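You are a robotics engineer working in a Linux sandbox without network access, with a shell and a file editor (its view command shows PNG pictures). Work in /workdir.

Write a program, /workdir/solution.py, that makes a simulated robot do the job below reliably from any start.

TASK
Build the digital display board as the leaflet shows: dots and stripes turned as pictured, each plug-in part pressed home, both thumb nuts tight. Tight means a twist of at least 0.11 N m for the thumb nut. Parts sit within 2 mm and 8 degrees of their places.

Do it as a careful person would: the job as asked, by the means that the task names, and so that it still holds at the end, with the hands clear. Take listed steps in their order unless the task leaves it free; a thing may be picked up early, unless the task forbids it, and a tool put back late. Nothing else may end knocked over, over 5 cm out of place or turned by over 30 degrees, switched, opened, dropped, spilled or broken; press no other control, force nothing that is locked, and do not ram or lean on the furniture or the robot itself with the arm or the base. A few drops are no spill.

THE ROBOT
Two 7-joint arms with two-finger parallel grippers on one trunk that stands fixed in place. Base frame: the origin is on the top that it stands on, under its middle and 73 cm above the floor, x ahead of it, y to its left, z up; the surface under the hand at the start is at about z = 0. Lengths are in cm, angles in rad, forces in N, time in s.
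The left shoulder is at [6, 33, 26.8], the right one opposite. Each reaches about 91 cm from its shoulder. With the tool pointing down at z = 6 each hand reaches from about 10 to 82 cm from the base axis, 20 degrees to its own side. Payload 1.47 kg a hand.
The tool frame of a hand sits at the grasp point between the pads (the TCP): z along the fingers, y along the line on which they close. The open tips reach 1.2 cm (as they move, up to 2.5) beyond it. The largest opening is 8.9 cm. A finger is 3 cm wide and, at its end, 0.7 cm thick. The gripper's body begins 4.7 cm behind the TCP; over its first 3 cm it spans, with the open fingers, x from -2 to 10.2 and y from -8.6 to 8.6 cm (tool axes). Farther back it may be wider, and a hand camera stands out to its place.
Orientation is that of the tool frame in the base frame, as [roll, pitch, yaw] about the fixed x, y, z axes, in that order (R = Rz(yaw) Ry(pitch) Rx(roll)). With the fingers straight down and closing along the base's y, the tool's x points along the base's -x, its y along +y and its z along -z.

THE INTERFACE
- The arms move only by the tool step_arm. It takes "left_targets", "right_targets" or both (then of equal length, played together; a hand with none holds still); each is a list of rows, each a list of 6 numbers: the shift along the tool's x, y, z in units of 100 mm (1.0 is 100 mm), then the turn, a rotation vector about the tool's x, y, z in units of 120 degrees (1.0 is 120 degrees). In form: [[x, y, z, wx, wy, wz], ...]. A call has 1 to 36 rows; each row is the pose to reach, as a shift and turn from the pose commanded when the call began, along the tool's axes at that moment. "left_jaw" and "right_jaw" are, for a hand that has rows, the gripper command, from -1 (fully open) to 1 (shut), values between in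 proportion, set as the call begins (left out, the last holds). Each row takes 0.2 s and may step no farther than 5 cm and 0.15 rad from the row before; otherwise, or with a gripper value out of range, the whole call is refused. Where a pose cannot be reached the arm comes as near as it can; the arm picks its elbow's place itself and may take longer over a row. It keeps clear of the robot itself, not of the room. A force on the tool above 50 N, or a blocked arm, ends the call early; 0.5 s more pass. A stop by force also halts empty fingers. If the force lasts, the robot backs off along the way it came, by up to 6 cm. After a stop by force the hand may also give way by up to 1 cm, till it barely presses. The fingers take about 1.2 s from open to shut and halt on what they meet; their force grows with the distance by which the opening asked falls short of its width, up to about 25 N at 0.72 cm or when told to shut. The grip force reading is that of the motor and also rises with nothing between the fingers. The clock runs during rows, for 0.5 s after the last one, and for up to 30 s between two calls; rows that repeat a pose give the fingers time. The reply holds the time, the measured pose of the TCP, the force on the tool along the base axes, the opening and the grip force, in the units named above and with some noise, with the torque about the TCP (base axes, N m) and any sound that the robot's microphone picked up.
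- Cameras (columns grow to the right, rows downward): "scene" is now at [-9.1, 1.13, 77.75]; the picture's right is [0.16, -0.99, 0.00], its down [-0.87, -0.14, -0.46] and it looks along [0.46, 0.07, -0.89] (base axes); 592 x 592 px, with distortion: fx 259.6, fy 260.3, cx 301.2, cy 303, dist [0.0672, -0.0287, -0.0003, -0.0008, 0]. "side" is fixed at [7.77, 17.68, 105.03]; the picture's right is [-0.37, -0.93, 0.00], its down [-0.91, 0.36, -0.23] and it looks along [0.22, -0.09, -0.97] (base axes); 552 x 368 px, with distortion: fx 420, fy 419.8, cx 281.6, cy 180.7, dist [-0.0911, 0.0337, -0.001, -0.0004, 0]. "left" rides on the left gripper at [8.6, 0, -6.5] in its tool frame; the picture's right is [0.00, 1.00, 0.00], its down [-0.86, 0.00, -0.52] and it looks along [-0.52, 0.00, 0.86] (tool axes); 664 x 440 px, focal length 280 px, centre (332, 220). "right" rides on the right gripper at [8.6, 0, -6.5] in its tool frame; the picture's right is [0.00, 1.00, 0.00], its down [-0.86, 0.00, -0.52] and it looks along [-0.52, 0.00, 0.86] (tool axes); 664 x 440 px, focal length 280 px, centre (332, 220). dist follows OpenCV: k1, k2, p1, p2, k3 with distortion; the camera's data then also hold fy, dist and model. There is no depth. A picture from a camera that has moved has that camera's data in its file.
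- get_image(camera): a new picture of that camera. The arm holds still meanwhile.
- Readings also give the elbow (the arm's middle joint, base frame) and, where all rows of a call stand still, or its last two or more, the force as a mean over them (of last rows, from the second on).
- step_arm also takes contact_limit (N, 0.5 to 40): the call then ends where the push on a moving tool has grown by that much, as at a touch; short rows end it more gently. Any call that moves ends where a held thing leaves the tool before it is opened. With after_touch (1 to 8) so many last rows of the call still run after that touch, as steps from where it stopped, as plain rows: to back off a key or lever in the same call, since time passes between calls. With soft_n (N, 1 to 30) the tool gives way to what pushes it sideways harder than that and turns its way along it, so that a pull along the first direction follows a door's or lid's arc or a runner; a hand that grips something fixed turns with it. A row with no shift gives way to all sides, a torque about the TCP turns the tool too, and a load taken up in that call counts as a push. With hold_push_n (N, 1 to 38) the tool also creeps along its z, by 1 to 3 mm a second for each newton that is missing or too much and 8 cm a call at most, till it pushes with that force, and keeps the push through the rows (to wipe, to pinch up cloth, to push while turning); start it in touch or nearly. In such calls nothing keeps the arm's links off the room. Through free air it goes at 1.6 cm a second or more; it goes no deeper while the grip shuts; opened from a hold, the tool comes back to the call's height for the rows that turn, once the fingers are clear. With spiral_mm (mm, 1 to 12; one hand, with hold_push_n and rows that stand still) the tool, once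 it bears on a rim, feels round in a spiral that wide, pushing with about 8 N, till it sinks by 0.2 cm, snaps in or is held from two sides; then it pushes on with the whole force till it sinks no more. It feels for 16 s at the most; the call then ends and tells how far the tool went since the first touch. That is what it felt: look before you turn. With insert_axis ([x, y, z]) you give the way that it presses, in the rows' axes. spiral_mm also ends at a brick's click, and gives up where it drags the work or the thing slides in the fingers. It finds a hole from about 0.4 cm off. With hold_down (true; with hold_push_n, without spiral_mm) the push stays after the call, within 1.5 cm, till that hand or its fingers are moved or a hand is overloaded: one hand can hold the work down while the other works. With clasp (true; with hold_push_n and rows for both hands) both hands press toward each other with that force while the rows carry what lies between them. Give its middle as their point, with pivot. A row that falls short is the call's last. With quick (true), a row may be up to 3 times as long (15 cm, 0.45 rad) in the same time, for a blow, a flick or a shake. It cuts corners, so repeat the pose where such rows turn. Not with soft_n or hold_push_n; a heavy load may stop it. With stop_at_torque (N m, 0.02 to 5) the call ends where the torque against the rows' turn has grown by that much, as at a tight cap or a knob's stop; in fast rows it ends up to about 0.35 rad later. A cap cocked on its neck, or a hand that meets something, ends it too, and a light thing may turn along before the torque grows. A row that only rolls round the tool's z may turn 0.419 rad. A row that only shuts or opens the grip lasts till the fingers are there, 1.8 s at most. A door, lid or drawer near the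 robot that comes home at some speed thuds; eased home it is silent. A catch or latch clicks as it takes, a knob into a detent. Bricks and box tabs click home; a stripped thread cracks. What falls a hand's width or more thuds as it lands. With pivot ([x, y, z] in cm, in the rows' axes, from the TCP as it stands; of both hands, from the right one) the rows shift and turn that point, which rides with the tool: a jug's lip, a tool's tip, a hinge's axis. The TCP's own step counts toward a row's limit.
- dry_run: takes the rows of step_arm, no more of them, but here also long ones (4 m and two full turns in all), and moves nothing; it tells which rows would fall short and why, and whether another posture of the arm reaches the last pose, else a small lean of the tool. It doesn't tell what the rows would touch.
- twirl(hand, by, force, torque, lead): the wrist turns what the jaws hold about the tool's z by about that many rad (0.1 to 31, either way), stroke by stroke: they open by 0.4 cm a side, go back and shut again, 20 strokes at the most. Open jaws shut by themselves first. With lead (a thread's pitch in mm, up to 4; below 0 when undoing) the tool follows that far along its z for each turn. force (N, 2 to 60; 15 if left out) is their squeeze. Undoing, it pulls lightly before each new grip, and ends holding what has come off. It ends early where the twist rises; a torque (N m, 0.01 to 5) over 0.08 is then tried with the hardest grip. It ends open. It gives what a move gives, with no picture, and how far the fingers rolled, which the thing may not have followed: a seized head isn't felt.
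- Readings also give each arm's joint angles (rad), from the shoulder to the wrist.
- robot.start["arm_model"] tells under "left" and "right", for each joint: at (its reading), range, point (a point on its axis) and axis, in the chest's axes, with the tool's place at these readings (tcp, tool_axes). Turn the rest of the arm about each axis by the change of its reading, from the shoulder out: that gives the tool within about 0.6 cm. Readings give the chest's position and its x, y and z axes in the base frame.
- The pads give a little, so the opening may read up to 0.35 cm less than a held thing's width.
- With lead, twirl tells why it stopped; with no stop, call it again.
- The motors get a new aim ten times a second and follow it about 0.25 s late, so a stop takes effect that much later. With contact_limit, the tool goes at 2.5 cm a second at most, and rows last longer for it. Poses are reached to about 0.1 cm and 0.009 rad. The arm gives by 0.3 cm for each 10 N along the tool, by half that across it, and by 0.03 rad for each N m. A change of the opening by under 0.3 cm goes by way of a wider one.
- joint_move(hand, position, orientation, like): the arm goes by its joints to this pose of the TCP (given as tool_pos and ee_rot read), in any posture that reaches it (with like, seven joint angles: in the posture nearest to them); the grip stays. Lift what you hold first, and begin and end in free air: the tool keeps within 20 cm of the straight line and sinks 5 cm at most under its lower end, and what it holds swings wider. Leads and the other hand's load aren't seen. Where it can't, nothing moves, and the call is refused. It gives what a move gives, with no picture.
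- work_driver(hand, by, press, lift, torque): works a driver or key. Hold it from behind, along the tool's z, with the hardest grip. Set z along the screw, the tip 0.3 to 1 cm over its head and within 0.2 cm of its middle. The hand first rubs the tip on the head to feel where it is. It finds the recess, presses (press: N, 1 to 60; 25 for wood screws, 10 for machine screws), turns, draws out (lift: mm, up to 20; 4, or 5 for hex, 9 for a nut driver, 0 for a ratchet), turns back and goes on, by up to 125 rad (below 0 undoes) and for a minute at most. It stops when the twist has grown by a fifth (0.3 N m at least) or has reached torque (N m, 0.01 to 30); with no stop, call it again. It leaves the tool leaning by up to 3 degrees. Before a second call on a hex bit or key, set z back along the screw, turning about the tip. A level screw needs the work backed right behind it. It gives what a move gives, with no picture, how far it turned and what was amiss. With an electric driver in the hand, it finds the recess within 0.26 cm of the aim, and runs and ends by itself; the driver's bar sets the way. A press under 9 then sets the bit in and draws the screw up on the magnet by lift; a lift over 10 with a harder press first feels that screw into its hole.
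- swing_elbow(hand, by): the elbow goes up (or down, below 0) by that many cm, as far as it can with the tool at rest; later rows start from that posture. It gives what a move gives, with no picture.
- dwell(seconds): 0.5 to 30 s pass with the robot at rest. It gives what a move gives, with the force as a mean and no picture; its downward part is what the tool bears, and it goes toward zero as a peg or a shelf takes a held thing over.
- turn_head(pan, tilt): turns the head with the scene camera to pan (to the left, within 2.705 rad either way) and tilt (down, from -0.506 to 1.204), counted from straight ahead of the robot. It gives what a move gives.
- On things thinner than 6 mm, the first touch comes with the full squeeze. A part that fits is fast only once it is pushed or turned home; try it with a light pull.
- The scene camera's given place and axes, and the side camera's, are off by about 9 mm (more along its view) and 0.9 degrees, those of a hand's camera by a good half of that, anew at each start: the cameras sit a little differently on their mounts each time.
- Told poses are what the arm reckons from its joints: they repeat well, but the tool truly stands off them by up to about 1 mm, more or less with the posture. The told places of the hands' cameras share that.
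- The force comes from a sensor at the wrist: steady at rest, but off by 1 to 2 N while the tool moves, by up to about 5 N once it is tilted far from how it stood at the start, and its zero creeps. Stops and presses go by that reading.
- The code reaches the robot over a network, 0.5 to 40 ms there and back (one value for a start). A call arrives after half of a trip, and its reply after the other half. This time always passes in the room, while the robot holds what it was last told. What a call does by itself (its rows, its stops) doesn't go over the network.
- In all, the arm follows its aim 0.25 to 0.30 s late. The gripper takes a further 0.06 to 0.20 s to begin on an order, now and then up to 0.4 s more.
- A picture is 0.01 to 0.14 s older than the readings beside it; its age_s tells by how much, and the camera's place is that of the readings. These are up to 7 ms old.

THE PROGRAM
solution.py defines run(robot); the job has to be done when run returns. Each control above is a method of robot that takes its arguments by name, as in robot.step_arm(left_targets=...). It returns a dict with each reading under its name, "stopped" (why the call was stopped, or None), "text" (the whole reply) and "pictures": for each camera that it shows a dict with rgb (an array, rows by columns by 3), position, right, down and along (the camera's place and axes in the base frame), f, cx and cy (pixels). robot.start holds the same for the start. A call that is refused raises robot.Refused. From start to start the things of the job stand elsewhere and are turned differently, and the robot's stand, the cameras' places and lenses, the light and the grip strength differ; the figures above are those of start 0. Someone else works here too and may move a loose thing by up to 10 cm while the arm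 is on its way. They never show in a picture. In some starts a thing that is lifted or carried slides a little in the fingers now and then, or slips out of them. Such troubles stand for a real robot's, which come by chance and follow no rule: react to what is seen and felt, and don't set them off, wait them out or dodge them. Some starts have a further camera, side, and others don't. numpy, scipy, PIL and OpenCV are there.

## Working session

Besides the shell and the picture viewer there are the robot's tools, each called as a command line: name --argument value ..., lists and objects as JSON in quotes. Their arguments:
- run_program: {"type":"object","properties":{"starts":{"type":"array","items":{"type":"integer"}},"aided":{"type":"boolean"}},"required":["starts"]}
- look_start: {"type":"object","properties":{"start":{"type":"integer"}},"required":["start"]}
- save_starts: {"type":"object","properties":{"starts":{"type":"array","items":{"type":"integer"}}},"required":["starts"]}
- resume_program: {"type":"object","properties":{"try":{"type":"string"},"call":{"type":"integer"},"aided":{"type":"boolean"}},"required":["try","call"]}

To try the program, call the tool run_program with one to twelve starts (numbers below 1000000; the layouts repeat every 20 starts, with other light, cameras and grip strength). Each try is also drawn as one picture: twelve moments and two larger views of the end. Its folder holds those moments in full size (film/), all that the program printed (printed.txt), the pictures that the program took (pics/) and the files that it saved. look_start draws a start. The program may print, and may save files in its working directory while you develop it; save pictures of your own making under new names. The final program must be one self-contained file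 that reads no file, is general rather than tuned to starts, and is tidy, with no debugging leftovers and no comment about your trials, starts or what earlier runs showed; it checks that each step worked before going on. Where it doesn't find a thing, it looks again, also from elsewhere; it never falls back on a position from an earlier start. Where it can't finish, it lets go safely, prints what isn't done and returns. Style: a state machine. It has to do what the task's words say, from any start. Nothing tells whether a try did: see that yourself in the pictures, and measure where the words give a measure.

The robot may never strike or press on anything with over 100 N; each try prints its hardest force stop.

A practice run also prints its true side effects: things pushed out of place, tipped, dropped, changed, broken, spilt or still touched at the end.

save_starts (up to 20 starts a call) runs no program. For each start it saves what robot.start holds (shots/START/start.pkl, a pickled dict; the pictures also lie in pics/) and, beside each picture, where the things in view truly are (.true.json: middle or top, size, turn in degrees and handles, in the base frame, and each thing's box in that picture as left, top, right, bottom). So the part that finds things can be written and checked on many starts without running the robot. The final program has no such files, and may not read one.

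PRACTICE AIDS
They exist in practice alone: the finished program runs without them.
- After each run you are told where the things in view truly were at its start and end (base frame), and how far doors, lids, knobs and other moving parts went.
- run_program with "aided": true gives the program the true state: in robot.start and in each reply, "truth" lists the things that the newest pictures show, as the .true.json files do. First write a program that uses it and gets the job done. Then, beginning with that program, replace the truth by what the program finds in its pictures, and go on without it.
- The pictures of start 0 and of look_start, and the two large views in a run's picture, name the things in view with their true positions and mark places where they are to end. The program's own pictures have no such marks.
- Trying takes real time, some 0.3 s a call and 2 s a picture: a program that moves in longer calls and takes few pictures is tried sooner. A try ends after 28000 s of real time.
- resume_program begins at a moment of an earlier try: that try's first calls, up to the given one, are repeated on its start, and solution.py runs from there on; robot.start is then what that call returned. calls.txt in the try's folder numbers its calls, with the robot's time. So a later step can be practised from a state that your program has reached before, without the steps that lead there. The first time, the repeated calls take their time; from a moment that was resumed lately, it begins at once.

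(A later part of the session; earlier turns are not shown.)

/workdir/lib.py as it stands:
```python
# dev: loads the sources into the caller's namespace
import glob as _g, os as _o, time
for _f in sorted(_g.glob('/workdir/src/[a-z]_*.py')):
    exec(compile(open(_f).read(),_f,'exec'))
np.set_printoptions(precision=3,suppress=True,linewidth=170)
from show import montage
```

```bash
cd /workdir; cat src/g_arm.py src/k_hand.py
```

```text
# ----------------------------------------------------------------------------
# Moving the arms
# ----------------------------------------------------------------------------

TALLEST, CRUISE_HEIGHT = 4.9, 8.5
ROOM_MARGIN, HAND_MARGIN = 1.2, 0.5
JOINT_STRETCH = 0.7  # over a longer stretch the robot may choose a posture of its own
CAMERA_PLACE, CAMERA_TILT = np.array([8.6, 0, -6.4]), 31.2


class Trouble(Exception):
    """A step did not work; the state machine decides how to go on."""


class NoWay(Trouble):
    """An arm can't get to where it should be."""


class Slipped(Trouble):
    """A part has left the fingers."""

    def __init__(self, arm):
        super().__init__("the part slipped out of the fingers")
        self.place = arm.pose[:3, 3]


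def between(a, b, shift_step, turn_step, long_way=False):
    """Poses from a (left out) to b, evenly spaced. The turn about the vertical may go the long way round."""
    turn = b[:3, :3] @ a[:3, :3].T
    spin = np.arctan2(turn[1, 0] - turn[0, 1], turn[0, 0] + turn[1, 1])
    tip = rotvec(rot(Z, -np.degrees(spin)) @ turn)
    if long_way:
        spin -= np.copysign(2 * np.pi, spin)
    shift = b[:3, 3] - a[:3, 3]
    n = int(max(np.linalg.norm(shift) / shift_step, np.hypot(spin, np.linalg.norm(tip)) / turn_step)) + 1
    return [pose(a[:3, 3] + t * shift, rot(Z, np.degrees(t * spin)) @ twist(np.r_[0, 0, 0, t * tip])[:3, :3] @ a[:3, :3])
            for t in np.arange(1, n + 1) / n]


def through(poses, shift_step=3.5, turn_step=0.135):
    return [T for a, b in zip(poses, poses[1:]) for T in between(a, b, shift_step, turn_step)]


def hand_gap(room, poses):
    """The least gap between the room and the hand at any of the poses."""
    poses = np.reshape(poses, (-1, 4, 4))
    return (room.distance(HAND_BALLS[:, :3] @ poses[:, :3, :3].transpose(0, 2, 1) + poses[:, None, :3, 3]) - HAND_BALLS[:, 3]).min()


def lowest(T, balls=HAND_BALLS):
    return (apply(T, balls[:, :3])[:, 2] - balls[:, 3]).min()


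def way_up(room, T, height=CRUISE_HEIGHT):
    """Poses from T to one where the whole hand is above that height; near a post they also lead away from it."""
    rise = max(0.0, height - lowest(T))
    apart = min(T[:3, 3] * [1, 1, 0] - POSTS, key=np.linalg.norm)
    for away in (0, 3, 6, 9):
        way = [T, shifted(T, min(rise, 2.5) * Z), shifted(T, rise * Z + away * unit(apart))]
        if np.linalg.norm(apart) > 22 or hand_gap(room, through(way, 1.0)) > min(2 * HAND_MARGIN, hand_gap(room, way[:2]) - 0.1):
            return way if away else way[::2]
    return way


def looking(point, distance, side, lean, off=0.0):
    """The tool pose whose camera sees the point from that distance, `off` degrees from its axis away from the fingers."""
    R = downward(side, lean)
    ray = R @ rot(Y, off - CAMERA_TILT) @ Z
    return pose(np.asarray(point) - distance * ray - R @ CAMERA_PLACE, R)


class Arm:
    def __init__(self, rig, name):
        self.rig, self.name = rig, name
        self.chain = Chain(rig.reading["arm_model"][name], np.array(rig.reading["chest position"]))
        self.camera = Camera(rig.reading["pictures"][name], self.pose)
        self.aim = self.pose
        self.held, self.held_width = None, 0.0
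        self.parked, self.out, self.unreached = None, True, []

    def _read(self, key):
        return np.array(self.rig.reading[f"{self.name}_{key}"], float)

    pose = property(lambda self: pose(self._read("tool_pos"), Rotation.from_euler("xyz", self._read("ee_rot")).as_matrix()))
    joints = property(lambda self: self._read("joint angles"))
    opening = property(lambda self: float(self._read("opening")))
    force = property(lambda self: self._read("ft_force"))
    torque = property(lambda self: self._read("ft_torque"))
    other = property(lambda self: self.rig.arms["right" if self.name == "left" else "left"])

    def look(self):
        """A view from the hand's camera. The arm rests in free air then, so later moves count from where it truly stands."""
        self.aim = self.pose
        picture = self.rig.robot.get_image(camera=self.name)["pictures"][self.name]
        return View(picture, self.camera, self.pose, self.opening, self.balls_in_sight(), self.held)

    def holds(self, width):
        return width - min(0.35, 0.6 * width) < self.opening < width + 0.15

    def _check_grip(self):
        if self.held and not self.holds(self.held_width):
            raise Slipped(self)

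    def balls_in_sight(self):
        """Spheres (x, y, z, radius) round what the camera may see of the arms."""
        centres, radii = self.spheres(self.joints)
        others, _ = self.other.spheres(self.other.joints)
        return np.vstack([np.c_[centres[0], radii][:-len(HAND_BALLS) - 4], np.c_[others[0], radii + 1.5]])

    # -- plain moves

    def follow(self, poses, width=None, rest=0, **options):
        """Go through the poses, one to a row. Tells why the robot stopped, if it did."""
        poses, self.out = list(poses) + [poses[-1]] * rest, True
        if width is not None:
            options[f"{self.name}_jaw"] = float(np.clip(1 - 2 * width / FULL_OPENING, -1, 1))
        while poses:
            rows = []
            for T in poses[:36]:
                step = inv(self.aim) @ T
                turn = rotvec(step[:3, :3])
                if rows and np.linalg.norm(turn) > 2.9:
                    break
                rows.append([float(v) for v in np.r_[step[:3, 3] / 10, turn / np.radians(120)]])
            reply = self.rig.call("step_arm", **{f"{self.name}_targets": rows}, **options)
            stopped = reply["stopped"] or ("it fell short" if "out of reach" in reply["text"] else None)
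            if stopped and "line" in stopped:
                line = through([self.aim, self.aim, *poses[:len(rows)]], 0.02)
                self.aim = min(line, key=lambda T: np.linalg.norm(T[:3, 3] - self._read("tool_pos")))
            else:
                self.aim = self.pose if stopped else poses[len(rows) - 1]
            poses = poses[len(rows):]
            self._check_grip()
            if stopped:
                return stopped
        return None

    def glide(self, *poses, step=3.5, **options):
        return self.follow(through([self.aim, *poses], step), **options)

    def stay(self, rows=1, **options):
        return self.follow([self.aim] * rows, **options)

    # -- moves that keep clear of the room

    def spheres(self, q):
        centres, radii = self.chain.spheres(q)
        tools = self.chain.tool_at(q)
        hand = np.einsum("nab,kb->nka", tools[:, :3, :3], HAND_BALLS[:, :3]) + tools[:, None, :3, 3]
        return np.concatenate([centres, hand], 1), np.r_[radii, HAND_BALLS[:, 3]]

    def clearance(self, q):
        """The least gap, at each posture, to the room, the arm's own upper part and the other arm as it will stand by then."""
        centres, radii = self.spheres(q)
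        gaps = self.rig.room.distance(centres) - radii
        links = slice(2, -len(HAND_BALLS))
        gap = np.minimum(gaps[:, links].min(1), gaps[:, links.stop:].min(1) + ROOM_MARGIN - HAND_MARGIN)
        gap = np.minimum(gap, self.rig.relief.under_balls(centres[:, links], radii[links]).min(1) + 0.5)
        hand = len(radii) - len(HAND_BALLS) - 4
        own = np.linalg.norm(centres[:, hand:, None] - centres[:, None, :5], axis=-1) - radii[hand:, None] - radii[:5]
        gap = np.minimum(gap, own.min((1, 2)) + 1.5)
        other = self.other
        leaving = other is self.rig.busy and other.parked is not None and not other.held
        others, other_radii = other.spheres(other.parked if leaving else other.joints)
        apart = cdist(centres.reshape(-1, 3), others[0]).reshape(len(centres), len(radii), -1) - radii[:, None] - other_radii
        return np.minimum(gap, apart.min((1, 2)))

    def headroom(self, T, width=None):
        """How far the hand at T, with what it holds, is above anything that may stand on the table."""
        tips = [(x, y, fingertip(w)) for w in (self.opening, self.opening if width is None else width)
                for x in (-1.6, 1.6) for y in (-w / 2 - 0.7, w / 2 + 0.7)]
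        if self.held:
            tips += list(apply(self.held[1], self.held[0].shape.corners))
        return min(apply(T, tips)[:, 2].min(), lowest(T, HAND_BALLS[:-HAND_TIPS])) - TALLEST

    def track(self, q, poses):
        """The postures (n x rows x 7) that the arm takes along the poses from the postures q, and which get through."""
        q = np.atleast_2d(q)
        path, good = [], np.ones(len(q), bool)
        for T in poses:
            after, reached = self.chain.solve(np.tile(T, (len(q), 1, 1)), q, rounds=8)
            good &= reached & (self.chain.slack(after) > 0.02) & (np.abs(after - q).max(1) < 0.8)
            path.append(after)
            q = after
            if not good.any():
                break
        return np.stack(path, 1), good

    def strain(self, q, poses):
        """How awkward it is to go through the poses from each of the postures q; infinite where it can't be done."""
        path, good = self.track(q, poses)
        if not good.any():
            return np.full(len(good), np.inf)
        gap = self.clearance(path.reshape(-1, 7)).reshape(len(path), -1).min(1)
        slack = self.chain.slack(path).min(1)
        cost = (np.abs(path[:, -1, 2]) + 0.8 * np.abs(path[:, -1, 4]) + np.maximum(0, 5 - gap)
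                + 8 * np.maximum(0, 0.2 - slack))
        return np.where(good & (gap > ROOM_MARGIN), cost, np.inf)

    def best_postures(self, poses):
        """Postures above the first pose from which all the poses are reached, the easiest first, and their strain."""
        way = way_up(self.rig.room, poses[0])
        q = self.chain.postures(poses[0]) if hand_gap(self.rig.room, poses) > HAND_MARGIN else np.zeros((0, 7))
        if len(q):
            path, good = self.track(q, through(way))
            q = path[good, -1]
        if not len(q):
            return q, np.zeros(0)
        cost = self.strain(q, way[-1:] + through([*way[::-1], *poses[1:]]))
        order = [i for i in np.argsort(cost) if np.isfinite(cost[i])]
        return q[order], cost[order]

    def reach_cost(self, *poses):
        for T, other in product(self.unreached, poses):
            apart = difference(T, other)
            if np.linalg.norm(apart[:2]) < 2 and abs(apart[2]) < 6 and np.linalg.norm(apart[3:]) < 0.3:
                return np.inf
        cost = self.best_postures(poses)[1]
        return cost[0] if len(cost) else np.inf

    def _safe(self, path):
        """Whether a path of postures keeps its distance, or at least comes no closer than it starts."""
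        gap = self.clearance(np.vstack([self.joints, path]))
        return gap.min() > min(ROOM_MARGIN, gap[0] - 0.15)

    def _go(self, poses, **options):
        stopped = self.follow(poses, **options)
        if stopped or np.linalg.norm(self.pose[:3, 3] - poses[-1][:3, 3]) > 0.6:
            self.unreached.append(poses[-1])
            raise Trouble(f"the {self.name} arm did not get through: {stopped or 'it fell short'}")

    def rise(self):
        way = way_up(self.rig.room, self.pose)
        if way[-1][2, 3] > self.pose[2, 3] + 0.3:
            self._go(through(way))

    def travel(self, target, then=(), width=None):
        """Go to the target, in a posture from which the poses `then` can be reached; over the top unless the straight way is free."""
        postures, costs = self.best_postures([target, *then])
        up, down = way_up(self.rig.room, self.pose), way_up(self.rig.room, target)[::-1]
        routes = [through(up) + between(up[-1], down[0], 3.5, 0.135, way) + through(down) for way in (False, True)]
        if min(self.headroom(T, width) for T in through([self.pose, self.pose, target], 1.5, 0.1)) > -0.15:
            routes.insert(0, through([self.pose, target]))
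        for route in routes:
            path, good = self.track(self.joints, route)
            if good[0] and self._safe(path[0]):
                cost = self.strain(path[:, -1], [target] + through([target, *then]))[0]
                if cost < (costs[0] + 1.2 if len(costs) else np.inf):
                    return self._go(route, width=width, rest=1)
        if len(postures):
            self.rise()
        if not any(self._swing(q) for q in postures[:4]):
            self.unreached += [target, *then]
            raise NoWay(f"the {self.name} arm finds no free way to {target[:3, 3].round(1)}")
        return self._go(through([self.pose, *down]), width=width, rest=1)

    def approach(self, target, then=(), width=None):
        """Go to a pose among the things on the table; the last stretch is slow and ends at a touch."""
        way = way_up(self.rig.room, target, lowest(target) - self.headroom(target, width))[::-1]
        self.travel(way[0], [*way[1:], *then], width)
        if way[0][2, 3] > target[2, 3] + 0.02:
            self._go(through(way, 0.5), contact_limit=6, rest=1)

    def travel_to_any(self, ways, width=None):
        """Go to the first pose of the handiest of the ways, each a list of poses, and give that way."""
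        turns = [np.linalg.norm(rotvec((inv(self.aim) @ way[0])[:3, :3])) for way in ways]
        costs = np.array([self.reach_cost(*way) for way in ways]) + turns
        for i in np.argsort(costs)[:min(4, np.isfinite(costs).sum())]:
            try:
                self.travel(ways[i][0], ways[i][1:], width)
                return ways[i]
            except NoWay:
                pass
        raise NoWay(f"the {self.name} arm reaches none of the places that it should go to")

    def park(self, places):
        """Get out of the other arm's way, in the same posture each time."""
        self.rise()
        if self.parked is None or not self._swing(self.parked):
            self.travel_to_any([[T] for T in places])
            self.parked = self.joints
        self.out = False

    def _swing(self, goal):
        """Change to a posture by the joints, straight or by way of a raised one."""
        start = self.joints
        middle = (start + goal) / 2
        raised = middle - [0, 0.3, 0, 0.1, 0, 0, 0]
        ahead = np.r_[self.chain.postures(pose(self.chain.shoulder + [30, -0.15 * self.chain.shoulder[1], -3], downward(0)))[0, :6], middle[6]]
        for stops in ([goal], [raised, goal], [ahead, goal]):
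            path = np.vstack([np.linspace(a, b, 30) for a, b in zip([start] + stops, stops)])
            centres, radii = self.spheres(path)
            if self._safe(path) and (centres[:, :, 2] - radii).min() > CRUISE_HEIGHT - 2.5:
                try:
                    for a, b in zip([start] + stops, stops):
                        for q in np.linspace(a, b, 2 + int(np.abs(b - a)[:6].max() / JOINT_STRETCH))[1:]:
                            self._joint_move(q)
                    return True
                except self.rig.robot.Refused:
                    start = self.joints
        return False

    def _joint_move(self, q):
        T, self.out = self.chain.tool_at(q)[0], True
        reply = self.rig.call("joint_move", hand=self.name, position=T[:3, 3].tolist(), like=q.tolist(),
                              orientation=Rotation.from_matrix(T[:3, :3]).as_euler("xyz").tolist())
        self.aim = self.pose if reply["stopped"] else T
        self._check_grip()
        if reply["stopped"] or np.abs(self.joints - q).max() > JOINT_STRETCH:
            raise Trouble(f"the {self.name} arm did not take its posture: {reply['stopped']}")


class Rig:
    """The robot with its latest readings, and the room as far as it is known."""

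    def __init__(self, robot):
        self.robot, self.reading = robot, robot.start
        self.room = self.relief = self.busy = None
        self.snaps = 0
        self.arms = {name: Arm(self, name) for name in ("left", "right")}

    def call(self, control, **arguments):
        self.reading = getattr(self.robot, control)(**arguments)
        self.snaps += bool(re.search(r"heard:.*snap", self.reading["text"]))
        return self.reading

# ----------------------------------------------------------------------------
# What a hand does with a part
# ----------------------------------------------------------------------------

HOVER, GIVE = 2.2, 0.035  # how far above a part the hand checks its aim; how far the arm gives for each newton
FIRST_PUSH, HEAVIEST_PART = 9.0, 0.6


def viewpoints(arm, point, side, height, lean, slant, width):
    """Two tool poses whose camera sees a point from about that height, `slant` degrees off the vertical."""
    T = looking(point, (height - point[2]) / np.cos(np.radians(slant)), side, lean, CAMERA_TILT - lean - slant)
    T = shifted(T, max(0, -arm.headroom(T, width)) * Z)
    return [shifted(T, way * 4.5 * T[:3, 1]) for way in (1, -1)]


def look_at(arm, point, side=None, close=True, slanted=False):
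    """Two views of what lies round a point, taken from the given side if that can be done; `slanted` ones show upright faces."""
    styles = [(12.5, 0, 14), (14, 12, 0), (17, 25, -20)] if close else [(21, 22, 3), (21, 30, -25)]
    width = FULL_OPENING if close else 0
    trials = [(style, range(0, 360, 30)) for style in styles]
    if side is not None:
        trials.insert(0, ((12, -8, 38), side + np.arange(-40, 41, 20)) if slanted else (styles[0], [side]))
    for style, sides in trials:
        pairs = [viewpoints(arm, point, side, *style, width) for side in sides]
        try:
            way = arm.travel_to_any([sorted(pair, key=lambda T: np.linalg.norm(T[:3, 3] - arm.aim[:3, 3])) for pair in pairs], width)
        except NoWay:
            continue
        first = arm.look()
        arm.travel(way[1])
        return [first, arm.look()]
    raise NoWay(f"the {arm.name} camera can't get a view of {point.round(0)}")


def sink(arm, start, depth, force):
    """Go straight down from a pose, slowly where things may meet, till the depth or the force is reached."""
    steps, step = [0.0], 0.08 if force > 6 else 0.06
    while steps[-1] < depth:
        steps.append(min(depth, steps[-1] + (0.25 if 0.9 < steps[-1] < depth - 1 else step)))
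    arm.follow([shifted(start, -down * Z) for down in steps[1:]], contact_limit=force, rest=1)


def feel_for_hole(arm, force):
    """With the part on a rim, let the hand feel round in a spiral and push on where it sinks."""
    if not arm.stay(2, hold_push_n=force, spiral_mm=4, insert_axis=(-arm.aim[2, :3]).tolist()):
        arm.glide(shifted(arm.aim, 1.2 * Z), rest=2)
        arm.aim = arm.pose


def lift_off(arm, height, unloaded):
    """Lift the held part a little. If something heavier hangs on to it, go back down and tell False."""
    low = arm.aim
    arm.glide(shifted(low, height * Z), step=0.3, rest=4)
    note("load", round(unloaded - arm.force[2], 2))
    if unloaded - arm.force[2] < HEAVIEST_PART:
        return True
    sink(arm, arm.aim, height, 4)
    return False


def let_go(arm, gap=TIGHT_GAP, rise=2.5):
    """Ease off, open the fingers a little and draw them back."""
    if np.linalg.norm(arm.pose[:3, 3] - arm.aim[:3, 3]) > 0.1:
        arm.follow([arm.pose])
    arm.held = None
    arm.stay(2, width=arm.opening + 2 * gap)
    arm.glide(shifted(arm.aim, 1.2 * way_out(arm.aim)), shifted(arm.aim, rise * way_out(arm.aim)), step=0.7, rest=1)


def show_foot(arm, hold, with_sides):
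    """Hold a part out with its foot toward the other hand. Gives two views of it from end on, then those of its sides."""
    toward, viewer = np.copysign(90, arm.chain.shoulder[1]), arm.other
    arm.travel_to_any([[pose([x, 0, 19], rot(X, -toward) @ rot(Z, spin)) @ hold] for x in (30, 36) for spin in range(0, 360, 45)])
    foot = (arm.pose @ inv(hold))[:3, 3]

    def eye(distance, aside, above, roll):
        T = looking(foot, distance, toward + aside, 99 - above, 22)
        return nudged(T, foot, np.r_[0, 0, 0, np.radians(roll) * unit(foot - apply(T, CAMERA_PLACE))])[0]

    for near in (7, 9, 11):
        ways = [[eye(distance, aside, 13, roll) for distance, aside in ((near + 5, 0), (near, -5), (near, 5))] for roll in (0, 45, -45)]
        with suppress(NoWay):
            way = viewer.travel_to_any(ways, FULL_OPENING)
            break
    else:
        raise NoWay("the other hand can't get a view of the pins")
    views = []
    for T in way[1:]:
        viewer.travel(T)
        views.append(viewer.look())
    for aside, above in ((30, 18), (0, 40), (-30, 18)) * with_sides:
        with suppress(NoWay):
            viewer.travel_to_any([[eye(near + 1.5, aside, above, roll)] for roll in (0, 45, -45)])
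            views.append(viewer.look())
    viewer.travel(way[0])
    return views


def pin_tips(view, kind, T):
    """From end on the pins are bright spots: by how many degrees and how far they are off the pose T, and how plain they are."""
    step, turns = 0.02, np.arange(-90, 90)
    grid = step * np.stack(np.meshgrid(*[np.arange(-55, 56)] * 2, [0]), -1)[:, :, 0]
    grey = cv2.remap(np.log(view.rgb.astype(np.float32) + 15).mean(2), view.project(apply(T, grid)).astype(np.float32), None, cv2.INTER_CUBIC)
    spots = cv2.morphologyEx(cv2.GaussianBlur(grey, (0, 0), 1.5), cv2.MORPH_TOPHAT, np.ones((11, 11), np.uint8))
    spots = np.maximum(cv2.GaussianBlur(spots, (0, 0), 1.2) - cv2.GaussianBlur(spots, (0, 0), 4), 0)
    fits = []
    for turn in turns:
        tips = [rot(Z, turn)[:2] @ pin.corners.mean(0) / step for pin in kind.pins]
        fits.append(np.prod([cv2.warpAffine(spots, np.c_[np.eye(2), -tip], spots.shape) for tip in tips], 0) ** (1 / len(tips)))
    fits = fits * np.exp(-np.sum(grid ** 2, 2))
    k, i, j = np.unravel_index(fits.argmax(), fits.shape)
    return turns[k], grid[i, j], fits[k, i, j]


def stripe_shows(views, kind, T, arm):
    """How much speaks for a capacitor's stripe being on the side where the pose T has it."""
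    line = np.array([[-kind.half[0], y, z] for y in (-0.06, 0.06) for z in np.linspace(PIN + 0.15, PIN + 0.8 * kind.size[2], 8)])
    line, base = apply(T, line), apply(T, [[0, y, PIN] for y in (-0.3, -0.2, 0.2, 0.3)])
    fingers, total = Shape(finger_solids(arm.opening)), 0.0
    for view in views:
        pale = np.log(view.smooth.min(2).ravel() + 15.0)
        paler = pale[view.offsets(view.project(line))] - np.median(pale[view.offsets(view.project(base))])
        facing = np.maximum(0, unit(view.eye[:3, 3] - line) @ -T[:3, 0] - 0.2)
        hidden = fingers.hides(apply(inv(arm.pose), line), apply(inv(arm.pose), view.eye[:3, 3]), 0.08)
        total += np.sum(facing * ~hidden * np.clip(paler - 0.5, -0.5, 0.5))
    return total


def turn_in_hand(views, kind, T, arm):
    """By how many degrees a round part that the arm holds is turned from the pose T; None if its pins don't show."""
    turns, shifts, plain = zip(*[pin_tips(view, kind, T) for view in views[:2]])
    note("pins", turns, np.round(shifts, 2).tolist(), np.round(plain, 2))
    apart = wrap(turns[1] - turns[0], 180)
    if max(plain) < 0.17 or (abs(apart) > 10 and max(plain) < 1.5 * min(plain)):
        return None
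    turn = turns[np.argmax(plain)] if abs(apart) > 10 else turns[0] + apart / 2
    if kind.spins == 1:
        here, opposite = (stripe_shows(views, kind, T @ pose(shifts[np.argmax(plain)], rot(Z, turn + side)), arm) for side in (0, 180))
        note("stripe", round(here, 1), round(opposite, 1))
        turn += 180 * (opposite > here + 0.5)
    return turn
```

```bash
cd /workdir; cat src/j_grasp.py; cat exp/log.py; cat exp/rv.py
```

```text
# ----------------------------------------------------------------------------
# Choosing how to hold a part
# ----------------------------------------------------------------------------

WIDE_GAP, TIGHT_GAP = 0.45, 0.22
REGRASP, FAIR_COST, MOST_COST = 3.0, 7.5, 12.0
BARE = Relief([])


def finger_points(width, gap):
    """Points over the room that the fingers take up while they shut on a width from a gap on each side."""
    back = np.array([0.2, 0.55, 0.9, 1.3, 1.8, 2.4, 3.0])
    plate = [(x, 0) for x in np.linspace(-1.4, 1.4, 11)] + [(x, z) for x in (-1.58, 1.58) for z in back]
    rib = [(x, z) for x in (-0.8, 0, 0.8) for z in (1.1, 1.9, 2.8)]
    link = [(x, z) for x in (-2, 0, 2) for z in (4.0, 5.2)]
    layers = [(plate, y) for y in np.linspace(0.04, gap + 0.62, 4)] + [(rib, gap + 1), (rib, gap + 1.32), (link, 0.3), (link, gap + 1.6)]
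    return np.float32([(x, side * (width / 2 + y), fingertip(width) - z) for outline, y in layers for x, z in outline for side in (-1, 1)])


def way_out(T):
    """The direction nearest to straight up in which open fingers at T slide off what is between them."""
    return unit(Z - T[2, 1] * T[:3, 1])


def awkwardness(R):
    """What it costs to work with the tool's axes so (... x 3 x 3); infinite if the hand would lie on the table."""
    lean, tilt = np.degrees(np.arctan2(R[..., 2, 0], -R[..., 2, 2])), np.degrees(np.arcsin(np.abs(R[..., 2, 1]).clip(0, 1)))
    cost = np.where(lean > 0, lean / 62, lean / 36) ** 2 + (tilt / 22) ** 2
    return np.where((lean > -39) & (lean < 72) & (tilt < 46), cost, np.inf)


def crowding(R, places, width, gap, relief, room=None):
    """What it costs that the hand comes near things, with the tool's axes R and the TCP at each of the places."""
    places = np.float32(places)
    cost = np.full(len(places), np.inf)
    balls = HAND_BALLS[:-HAND_TIPS]
    if room and hand_gap(room, pose(places.mean(0), R)) < 0:
        return cost
    fingers = finger_points(width, gap) @ np.float32(R.T)
    lowest = fingers[np.argsort(fingers[:, 2])[:100:6]]
    if abs(R[2, 1]) > 0.1:
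        fingers = np.vstack([fingers] + [fingers[::3] + np.float32(lift * way_out(R)) for lift in (0.6, 1.5)])
    left = np.flatnonzero(places[:, 2] + lowest[0, 2] > 0)
    for points in (lowest, fingers):
        points = places[left, None] + points
        cells = relief.cells(points)
        tops = relief.over(cells, 0.1)
        clear = (points[..., 2] - tops).min(1)
        free_of = (points[..., 2] - tops - 0.07 * (tops > 0)).min(1) > 0
        left, points, cells, clear = (values[free_of] for values in (left, points, cells, clear))
    near = sum(weight * ((points[..., 2] - relief.over(cells, margin)).min(1) < 0) for margin, weight in ((0.2, 1.0), (0.3, 0.6), (0.5, 0.3)))
    body = relief.under_balls(places[left, None] + balls[:, :3] @ R.T, balls[:, 3]).min(1)
    cost[left] = np.where(body > 0.25, near + 4 * np.maximum(0, 0.2 - clear) + 0.8 * np.maximum(0, 1.3 - body), np.inf)
    return cost


class Grip:
    """One way of turning the hand to a part, with all the places for the pads on it that hold it."""

    def __init__(self, kind, closing, approach, width, face, area):
        self.width = width
        self.axes = np.array([np.cross(closing, approach), closing, approach]).T
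        aside, deep = np.stack(np.meshgrid(np.arange(-2.2, 2.21, 0.2), np.arange(-1.5, 2.3, 0.1))).reshape(2, -1, 1)
        inside, behind = 1.48 - np.abs(face @ self.axes[:, 0] - aside), deep - 0.12 - face @ approach
        covered = (inside > 0) & (behind > 0) & (inside + behind > 0.15)
        held = area * covered.mean(1)
        keep = (held > min(0.1, 0.4 * area)) & (behind.min(1) < 0.7)
        covered, aside, deep, held = covered[keep] / covered[keep].sum(1, keepdims=True), aside[keep], deep[keep], held[keep]
        self.places = kind.middle + aside * self.axes[:, 0] + (deep - fingertip(width)) * approach
        self.patches = covered @ face
        self.spans = np.sqrt(np.maximum(covered @ np.sum(face ** 2, 1) - np.sum(self.patches ** 2, 1), 0)) + 0.12
        self.costs = 4 * np.exp(-held / min(0.45, 0.6 * area)) + 0.5 * np.exp(-held / 1.5) + 0.25 * np.abs(aside[:, 0])

    def tool(self, i):
        return pose(self.places[i], self.axes)

    def leverage(self, T):
        """What it costs that a push from above, with the part at T, turns it in the fingers."""
        return (np.linalg.norm(self.patches @ T[:2, :3].T, axis=1) / self.spans) ** 2


def grips_for(kind, roll):
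    """All the ways to turn the hand to a part; those across a round one start from `roll` degrees."""
    def spots(half):
        n = max(3, min(round(half / 0.04), 24))
        return (np.arange(n) + 0.5) * 2 * half / n - half

    grips = []
    for turn in range(0, 360 // kind.spins, 15 if kind.round else 90):
        R = rot(Z, turn + roll)
        width, breadth = np.abs(R[:2, :2].T) @ kind.size[:2] if not kind.round else (kind.size[0], 0.35)
        face = np.array([a * R[:, 1] + z * Z for a in ([0] if kind.round else spots(breadth / 2)) for z in spots(kind.half[2])])
        if width < FULL_OPENING - 2:
            grips += [(R[:, 0], rot(R[:, 0], lean) @ -Z, width, face, breadth * kind.size[2]) for lean in np.arange(0, 360, 7.5)]
    if kind.name == "cell":
        face = np.array([(x, y, 0) for x in spots(1) for y in spots(1) if x * x + y * y < 1])
        grips.append((Z, -Y, kind.size[2], face, np.pi))
    grips += [(-closing, *rest) for closing, *rest in grips if kind.spins == 2]
    if kind.name == "pane":
        return [grip for grip in grips if grip[1][2] < -0.999]
    return grips


def released(poses, cost=0.0):
    """Where a part may be let go so as to end at the poses, and what each of these costs."""
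    drops = (0.03, 0.3, 0.6)
    return np.array([shifted(T, drop * Z) for drop in drops for T in poses]), cost + np.repeat([0, 0.9, 1.45], len(poses))


@dataclass
class Move:
    """An arm takes a part from one pose to another with the tool at `hold` in the part's frame."""

    cost: float
    arm: Arm
    hold: np.ndarray
    width: float
    gap: float
    start: np.ndarray
    goal: np.ndarray
    seats: bool = False


class Planner:
    """Finds the next move for a loose part."""

    def __init__(self, rig, table, part, relief=None):
        self.rig, self.table, self.kind = rig, table, part.kind
        self.relief = relief or table.relief(without=[part])
        self.pose, self.roll = part.pose, 0.0
        if self.kind.round and abs(part.pose[2, 2]) < 0.97:
            self.roll = wrap(heading(part.pose[2, :2]) - 90, 15)
            if not self.kind.pins:
                self.pose, self.roll = part.pose @ self.kind.turned(rot(Z, self.roll)), 0.0
        self.starts = np.array([self.pose @ T for T in self.kind.same])
        self.ways = grips_for(self.kind, self.roll)
        self.axes = np.array([[np.cross(closing, approach), closing, approach] for closing, approach, *_ in self.ways]).transpose(0, 2, 1)
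        self._grips = {}

    def grip(self, i):
        if i not in self._grips:
            self._grips[i] = Grip(self.kind, *self.ways[i])
        return self._grips[i]

    def _end(self, grip, poses, costs, relief, gaps, among):
        """For one end of a move: (pose, gap) of each way to stand there, and the costs of these for each place of the pads."""
        ends = [(k, gap) for k in np.flatnonzero(costs < costs.min() + 1.5) for gap in gaps]
        rows = np.full((len(ends), len(among)), np.inf)
        for row, (k, gap) in zip(rows, ends):
            row[among] = costs[k] + (gap < gaps[0]) + crowding(poses[k][:3, :3] @ grip.axes, apply(poses[k], grip.places[among]), grip.width,
                                                               gap, relief, None if relief is BARE else self.rig.room)
        return [(poses[k], gap) for k, gap in ends], rows

    def best_move(self, starts, goals, extras=0.0, arms=(None,), limit=MOST_COST, reliefs=(None, None), pushed=False):
        """The cheapest move from one of the starts to one of the goals, or None. Without arms, reach is left out."""
        picks, puts = (awkwardness(np.array(poses)[None, :, :3, :3] @ self.axes[:, None]) for poses in (starts, goals))
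        puts = puts + extras
        bounds = picks.min(1) + puts.min(1)
        best = None
        for i in np.argsort(bounds):
            if bounds[i] + 0.8 > limit:
                break
            grip = self.grip(i)
            among = grip.costs + bounds[i] < limit
            if not among.any():
                continue
            first, first_costs = self._end(grip, starts, picks[i], reliefs[0] or self.relief, (WIDE_GAP, TIGHT_GAP), among)
            first_costs += grip.costs
            among = first_costs.min(0) + puts[i].min() < limit
            if not among.any():
                continue
            last, last_costs = self._end(grip, goals, puts[i], reliefs[1] or self.relief, (TIGHT_GAP,), among)
            last_costs += [grip.leverage(T) * (1 if pushed else 0.1) for T, _ in last]
            for arm in arms:
                move = self._reached(arm, grip, (first, last), (first_costs.copy(), last_costs.copy()), reliefs, limit)
                if move:
                    best, limit = move, move.cost - (0.5 if arm else 0.2)
        return best

    def _reached(self, arm, grip, ends, costs, reliefs, limit):
        """The cheapest move with this grip that the arm can make. Reach is worked out only where it may matter."""
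        checked = set(), set()
        while True:
            total = costs[0].min(0) + costs[1].min(0) + (0.4 if arm and arm is not self.rig.busy else 0)
            j = total.argmin()
            if total[j] >= limit:
                return None
            rows = [cost[:, j].argmin() for cost in costs]
            pending = [side for side in (0, 1) if arm and reliefs[side] is not BARE and rows[side] not in checked[side]]
            if not pending:
                (start, gap), (goal, _) = ends[0][rows[0]], ends[1][rows[1]]
                return Move(total[j], arm, grip.tool(j), grip.width, gap, start, goal)
            side = pending[0]
            T = ends[side][rows[side]][0]
            alike = [k for k, (other, _) in enumerate(ends[side]) if np.array_equal(other, T)]
            checked[side].update(alike)
            costs[side][alike] += 0.35 * max(0, arm.reach_cost(T @ grip.tool(j)) - 0.8)

    def seat_goals(self, seat):
        """The poses at which the part may be let go at its seat, and what each costs."""
        T = self.table.board @ seat.place
        lifts = [0] + [seat.drop] * bool(seat.drop)
        return [shifted(T, lift * Z) @ same for lift in lifts for same in self.kind.same], np.repeat(2.0 * (np.array(lifts) > 0), len(self.kind.same))

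    def to_seat(self, seat, arms, limit=MOST_COST):
        move = self.best_move(self.starts, *self.seat_goals(seat), arms, limit, pushed=True)
        return move and replace(move, seats=True)

    def rests(self):
        """The firm ways to lie at the origin of a table: for each the poses that are alike, and what its wobble costs."""
        rolls = self.kind.round and self.kind.pins
        for rest, firmness in zip(self.kind.rests, self.kind.firmness):
            if firmness > 0.2:
                turns = range(0, 360 // self.kind.spins, 15) if rolls and abs(rest[2, 2]) < 0.1 else [0]
                for turn in turns:
                    yield [rest @ self.kind.turned(rot(Z, turn - self.roll)) @ T for T in self.kind.same], 0.3 / firmness

    def prospects(self, seat):
        """For each firm rest on a bare table: the cost of all the moves from there to the seat, and the first of them."""
        rests = list(self.rests())
        moves = [self.best_move(poses, *self.seat_goals(seat), reliefs=(BARE, None), pushed=True) for poses, _ in rests]
        costs = [move.cost + wobble if move else np.inf for move, (_, wobble) in zip(moves, rests)]
        for _ in range(2 * (len(rests) < 20 and any(moves))):
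            goals, extras = (np.concatenate(values) for values in zip(*[released(poses, cost) for (poses, _), cost in zip(rests, costs)]))
            for i, (poses, wobble) in enumerate(rests):
                move = self.best_move(poses, goals, extras, limit=min(costs[i] - REGRASP - wobble - 0.1, 3 * MOST_COST), reliefs=(BARE, BARE))
                if move:
                    moves[i], costs[i] = move, move.cost + REGRASP + wobble
        return [(poses, cost, move) for (poses, _), cost, move in zip(rests, costs, moves) if move]

    def free_spots(self, count=4):
        """Bare places on the table with room for a hand, the roomiest and nearest first."""
        board = self.table.board[:3, 3]
        spots = PLAN[::3, ::3].reshape(-1, 3)
        spots = spots[(spots[:, 0] > 13) & (spots[:, 0] < board[0] + 12) & (np.abs(spots[:, 1] - board[1]) < 42)]
        room = sum(self.relief.at(spots, margin) == 0 for margin in (3, 4, 5, 7)) * (self.relief.at(spots, 3) == 0)
        worth = room + np.minimum(self.rig.room.distance(spots + 2 * Z), 16) / 3 - np.linalg.norm(spots - self.pose[:3, 3], axis=1) / 15
        worth[room == 0] = -np.inf
        chosen = []
        while len(chosen) < count and np.isfinite(worth.max()):
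            chosen.append(spots[worth.argmax()])
            worth[np.linalg.norm(spots - chosen[-1], axis=1) < 9] = -np.inf
        return chosen

    def strain(self, T, width, arms, gap=WIDE_GAP):
        """What it costs the best of the arms to have its tool at T."""
        cost = awkwardness(T[:3, :3])
        cost += crowding(T[:3, :3], [T[:3, 3]], width, gap, self.relief, self.rig.room)[0] if np.isfinite(cost) else 0
        return cost + 0.35 * min(arm.reach_cost(T) for arm in arms) if np.isfinite(cost) else np.inf

    def to_table(self, prospects, arms, limit=np.inf):
        """The best move to a bare spot, with the cost of the moves that follow it."""
        best = None
        for poses, later, following in sorted(prospects, key=lambda prospect: prospect[1]):
            first = self.best_move(self.starts, *released(poses), arms, min(MOST_COST, limit - REGRASP - later), (None, BARE))
            for spot in self.free_spots() if first else ():
                places = [pose(spot, rot(Z, turn)) for turn in range(0, 360, 30)]
                strains = [self.strain(T @ first.goal @ first.hold, first.width, [first.arm], TIGHT_GAP)
                           + (self.strain(T @ following.start @ following.hold, following.width, self.rig.arms.values()) if following else 0)
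                           for T in places]
                if np.isfinite(min(strains)):
                    best = replace(first, cost=first.cost + REGRASP + later, goal=places[np.argmin(strains)] @ first.goal)
                    limit = best.cost - 0.5
                    break
        return best

    def next_move(self, seat, arms, fair=FAIR_COST):
        """The move to the seat, or else one that turns or shifts the part first; None if there is neither."""
        direct = self.to_seat(seat, arms)
        if direct and direct.cost < fair:
            return direct
        return self.to_table(self.prospects(seat), arms, direct.cost + 2 if direct else np.inf) or direct

    def aside(self, arms):
        """A move that takes the part out of the way."""
        return self.to_table([(poses, wobble, None) for poses, wobble in self.rests()], arms)

    def carry_on(self, move, seat):
        """The move with a new goal that suits the way the part now sits in the hand, or None.

        The goal is the seat; without one, a bare spot or the place that the part came from.
        """
        if seat:
            goals, extras = self.seat_goals(seat)
        else:
            rests = [(T, wobble) for poses, wobble in self.rests() for T in poses] + [(self.kind.rests[0], 9)]
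            rest = min(rests, key=lambda rest: rest[1] + awkwardness((rest[0] @ move.hold)[:3, :3]))[0]
            goals = [move.start] + [pose(spot, rot(Z, turn)) @ rest for spot in self.free_spots(2) for turn in range(0, 360, 45)]
            extras = np.r_[-9 if self.kind.name in HOMES else 9, np.zeros(len(goals) - 1)]
        costs = [extra + self.strain(shifted(T @ move.hold, 0.15 * Z), move.width, [move.arm], TIGHT_GAP) for T, extra in zip(goals, extras)]
        return replace(move, goal=goals[np.argmin(costs)], seats=bool(seat)) if np.isfinite(min(costs)) else None

import pickle as _pickle, time as _time, io as _io, os as _os, traceback as _tb, builtins as _b
_LOG=[None]
def note(*a):
    with open('log.txt','a') as f: _b.print('  .',*a,file=f)
def print(*a,**k):
    _b.print(*a,**k)
    with open('log.txt','a') as f: _b.print('!!',*a,file=f)
_SHORT={'digit module':'digit','colon module':'colon','orange relay':'relay','buzzer module':'buzzer','white fuse':'fuse','coin cell':'cell','white spacer':'spacer','red window pane':'pane'}
class Logged:
    """dev only: logs every call, keeps the data of every picture"""
    def __init__(s,robot):
        s._r=robot; s.start=dict(robot.start)
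        if 'arm_model' not in s.start:
            s.start['arm_model']=_pickle.load(open('/workdir/shots/0/start.pkl','rb'))['arm_model']
        s.start['pictures']=dict(s.start.get('pictures') or {})
        for k in ('left','right'):
            if k not in s.start['pictures']: s.start['pictures'][k]=robot.get_image(camera=k)['pictures'][k]
        _pickle.dump({k:v for k,v in s.start.items()},open('start.pkl','wb'))
        s.Refused=robot.Refused; s.meta=[]; s.last=robot.start; s.tag=''; s.n=0; s.job=None; s.err=''
    def say(s,*a):
        with open('log.txt','a') as f: _b.print(*a,file=f)
    def __getattr__(s,name):
        def f(**kw):
            try: r=getattr(s._r,name)(**kw)
            except s.Refused as e:
                s.say('   REFUSED',name,e); raise
            s.n+=1
            if name=='get_image':
                c=kw['camera']; p=dict(r['pictures'][c]); p.pop('rgb'); L=s.last; a=s.job and s.job.rig.arms.get(c)
                s.meta.append(dict(p,cam=c,tag=s.tag,call=s.n,T={k:pose(L[k+'_tool_pos'],Rotation.from_euler('xyz',L[k+'_ee_rot']).as_matrix()) for k in ('left','right')},w={k:L[k+'_opening'] for k in ('left','right')},q={k:L[k+'_joint angles'] for k in ('left','right')},truth=r.get('truth'),
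                    held=a and a.held and (a.held[0].name,a.held[1]),other_held=a and a.other.held and (a.other.held[0].name,a.other.held[1]),state=s.state))
                _pickle.dump(s.meta,open('meta.pkl','wb')); s.say(f'   #{s.n} pic {len(s.meta)-1} {c}',s.err)
            elif 't' in r:
                s.last=r; h=kw.get('hand') or ('left' if 'left_targets' in kw else 'right' if 'right_targets' in kw else s.__dict__.get('h','right')); s.h=h
                extra=[l for l in r['text'].split('\n') if not l.startswith(('t:','left_','right_','chest','head','left joints','right joints','hardest'))]
                o=' '.join(f"{k.split('_')[-1][:3]}={round(v,2) if isinstance(v,float) else v}" for k,v in kw.items() if not k.endswith('targets') and k not in ('hand','position','orientation','like'))
                if 'like' in kw: o+=f"dq={np.abs(np.array(kw['like'])-r[h+'_joint angles']).max():.2f}"
                st=(r['stopped'] or '').replace('; the commanded pose is now the measured one','').replace(f' ({h} hand)','').replace('stopped in ','').split('; the comm')[0].replace('the force on the tool changed by as much as was asked','touch')
                s.say(f"   #{s.n} {r['t']:.0f} {name[:2]} {h[0]}{len(kw.get(h+'_targets',[]))} {o} p={r[h+'_tool_pos']} F={r[h+'_ft_force']} w={r[h+'_opening']}".replace(', ',','),st,' | '.join(x for x in extra if x!=r['stopped'] and not x.startswith('stopped')))
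            return r
        return f
def _named():
    d={'BOARD':BOARD,'FOAM':FOAM,'RACK':RACK,'LEAFLET':LEAFLET,'BARE':BARE}
    d.update({'K'+k:v for k,v in KINDS.items()}); d.update({'S'+x.label:x for x in SEATS}); return d
def _save(job,state,f):
    """the job's state as plain data"""
    t=job.table; names={id(v):k for k,v in _named().items()}
    P=lambda p:(p.kind.name,p.pose,p.leaning,p.score,p.match,p.share,p.inspected)
    m=job.move
    _pickle.dump(dict(state=state.name,fix={names[id(k)]:v for k,v in t.fixtures.items()},loose=[P(p) for p in t.loose],seated={k.label:v for k,v in t.seated.items()},
        cam={a.name:(a.camera.error,a.camera.casts,a.camera.told_mount,a.aim,a.held and (a.held[0].name,a.held[1]),a.held_width,a.parked,a.out) for a in job.arms},busy=job.rig.busy.name,seat=job.seat and job.seat.label,
        part=job.part and P(job.part),part_i=t.loose.index(job.part) if job.part in t.loose else None,move=m and dict(vars(m),arm=m.arm.name),hints=job.hints,setbacks=job.setbacks,moves=job.moves,snapped=job.snapped,pressed=job.pressed,
        tight=[x.label for x in job.tight],reading={k:v for k,v in job.rig.reading.items() if k not in ('pictures','truth')}),open(f,'wb'))
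def _restore(job,f):
    d=_pickle.load(open(f,'rb')); N=_named(); t=job.table=Table(d['fix']['BOARD']); t.fixtures={N[k]:v for k,v in d['fix'].items()}
    P=lambda p:Part(KINDS[p[0]],*p[1:])
    t.loose=[P(p) for p in d['loose']]; t.seated={N['S'+k]:v for k,v in d['seated'].items()}
    for a in job.arms:
        a.camera.error,a.camera.casts,a.camera.told_mount,a.aim,h,a.held_width,a.parked,a.out=(*d['cam'][a.name],a.name==d['busy'])[:8]; a.held=h and (KINDS[h[0]],h[1]); job.board_views[a]=[]
    job.rig.busy=job.rig.arms[d['busy']]; job.seat=d['seat'] and N['S'+d['seat']]
    job.part=t.loose[d['part_i']] if d['part_i'] is not None else d['part'] and P(d['part'])
    job.move=d['move'] and Move(**dict(d['move'],arm=job.rig.arms[d['move']['arm']]))
    job.hints,job.setbacks,job.moves,job.snapped=d['hints'],d['setbacks'],d['moves'],d['snapped']; job.pressed=d.get('pressed',False); job.tight={N['S'+k] for k in d['tight']}
    job.update_room(); return State[d['state']],d
def _leans(T): R=T[:3,:3]; return f'{heading(R[:,0]):.0f}/{np.degrees(np.arctan2(R[2,0],-R[2,2])):.0f}/{np.degrees(np.arcsin(R[2,1])):.0f}'
_look=Arm.look
def _noted_look(a):
    d=difference(a.pose,a.aim); a.rig.robot.err=f'e={d[:3].round(2)} {(1000*d[3:]).round().astype(int)}'; return _look(a)
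Arm.look=_noted_look
RESUME=None; STOP_AFTER=None
def run(robot):
    cv2.setNumThreads(1); _os.makedirs('st',exist_ok=True)
    rb=Logged(robot); job=rb.job=Job(rb); state=State.FIND_BOARD; k=0; cpu={}
    if RESUME: state,_=_restore(job,RESUME)
    while state is not State.DONE:
        rb.state=k; rb.tag=f"{state.name} {job.seat.label if job.seat else ''}"; m=job.move
        if job.table and len(job.board_views)==2: _save(job,state,f'st/{k}.pkl')
        rb.say(f'[{k}] call {rb.n} {rb.tag}',f'{m.arm.name} cost {m.cost:.1f} w {m.width:.1f} gap {m.gap} {_leans(m.start@m.hold)} > {_leans(m.goal@m.hold)} seats={m.seats} at {m.start[:3,3].round(1)}' if state is State.PICK else '')
        t=_time.process_time(); name=state.name
        try: state=job.step(state)
        except Exception:
            print('CRASH in',rb.tag,_tb.format_exc()[-700:]); break
        cpu[name]=cpu.get(name,0)+_time.process_time()-t; k+=1
        if STOP_AFTER and state is State.CHOOSE and any(x.label==STOP_AFTER for x in job.table.seated): break
    rb.say('cpu',{k:round(v) for k,v in cpu.items()})
    _b.print('t',rb.last['t'],'pics',len(rb.meta),'cpu',round(sum(cpu.values())),'MB',__import__('resource').getrusage(0).ru_maxrss//1024)
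"""dev: rebuild views and job state of a logged run"""
from data import *
exec(open('/workdir/exp/log.py').read().split('RESUME=None')[0].split('_look=Arm.look')[0].replace('def print(','def _p(').replace('def note(','def _n('))
def note(*a): print('  .',*a)
class FakeRobot:
    Refused=type('Refused',(Exception,),{})
    def __init__(s,st): s.start=st
def job_at(run,start,k):
    d=rundir(run,start); st=pickle.load(open(d+'/start.pkl','rb')); job=Job(FakeRobot(st))
    state,data=_restore(job,f'{d}/st/{k}.pkl'); job.rig.reading=dict(job.rig.reading,**data['reading']); job.update_room(); return job
_M={}
def metas(run,start):
    if (run,start) not in _M:
        d=rundir(run,start); meta=pickle.load(open(d+'/meta.pkl','rb'))
        files=[f for f in sorted(glob.glob(d+'/pics/*.png'),key=lambda f:int(os.path.basename(f).split('_')[0])) if not os.path.basename(f).startswith('000')]
        for m,f in zip(meta,files[len(files)-len(meta):]): m['file']=f
        _M[run,start]=meta
    return _M[run,start]
def view_at(run,start,i,job=None):
    m=dict(metas(run,start)[i]); m['rgb']=cv2.imread(m['file'])[:,:,::-1].copy()
    job=job or job_at(run,start,m['state']); R=dict(job.rig.reading); keep=job.rig.reading; job.rig.reading=R
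    for k in ('left','right'): R[k+'_joint angles']=m['q'][k]
    a=job.rig.arms[m['cam']]; v=View(m,a.camera,m['T'][m['cam']],m['w'][m['cam']],a.balls_in_sight(),m['held'] and (KINDS[m['held'][0]],m['held'][1])); v.m=m
    job.rig.reading=keep
    return job,v
import lib; lib.note=note
def _leans(T): R=T[:3,:3]; return f'{heading(R[:,0]):.0f}/{np.degrees(np.arctan2(R[2,0],-R[2,2])):.0f}/{np.degrees(np.arcsin(R[2,1])):.0f}'
leans=_leans
```

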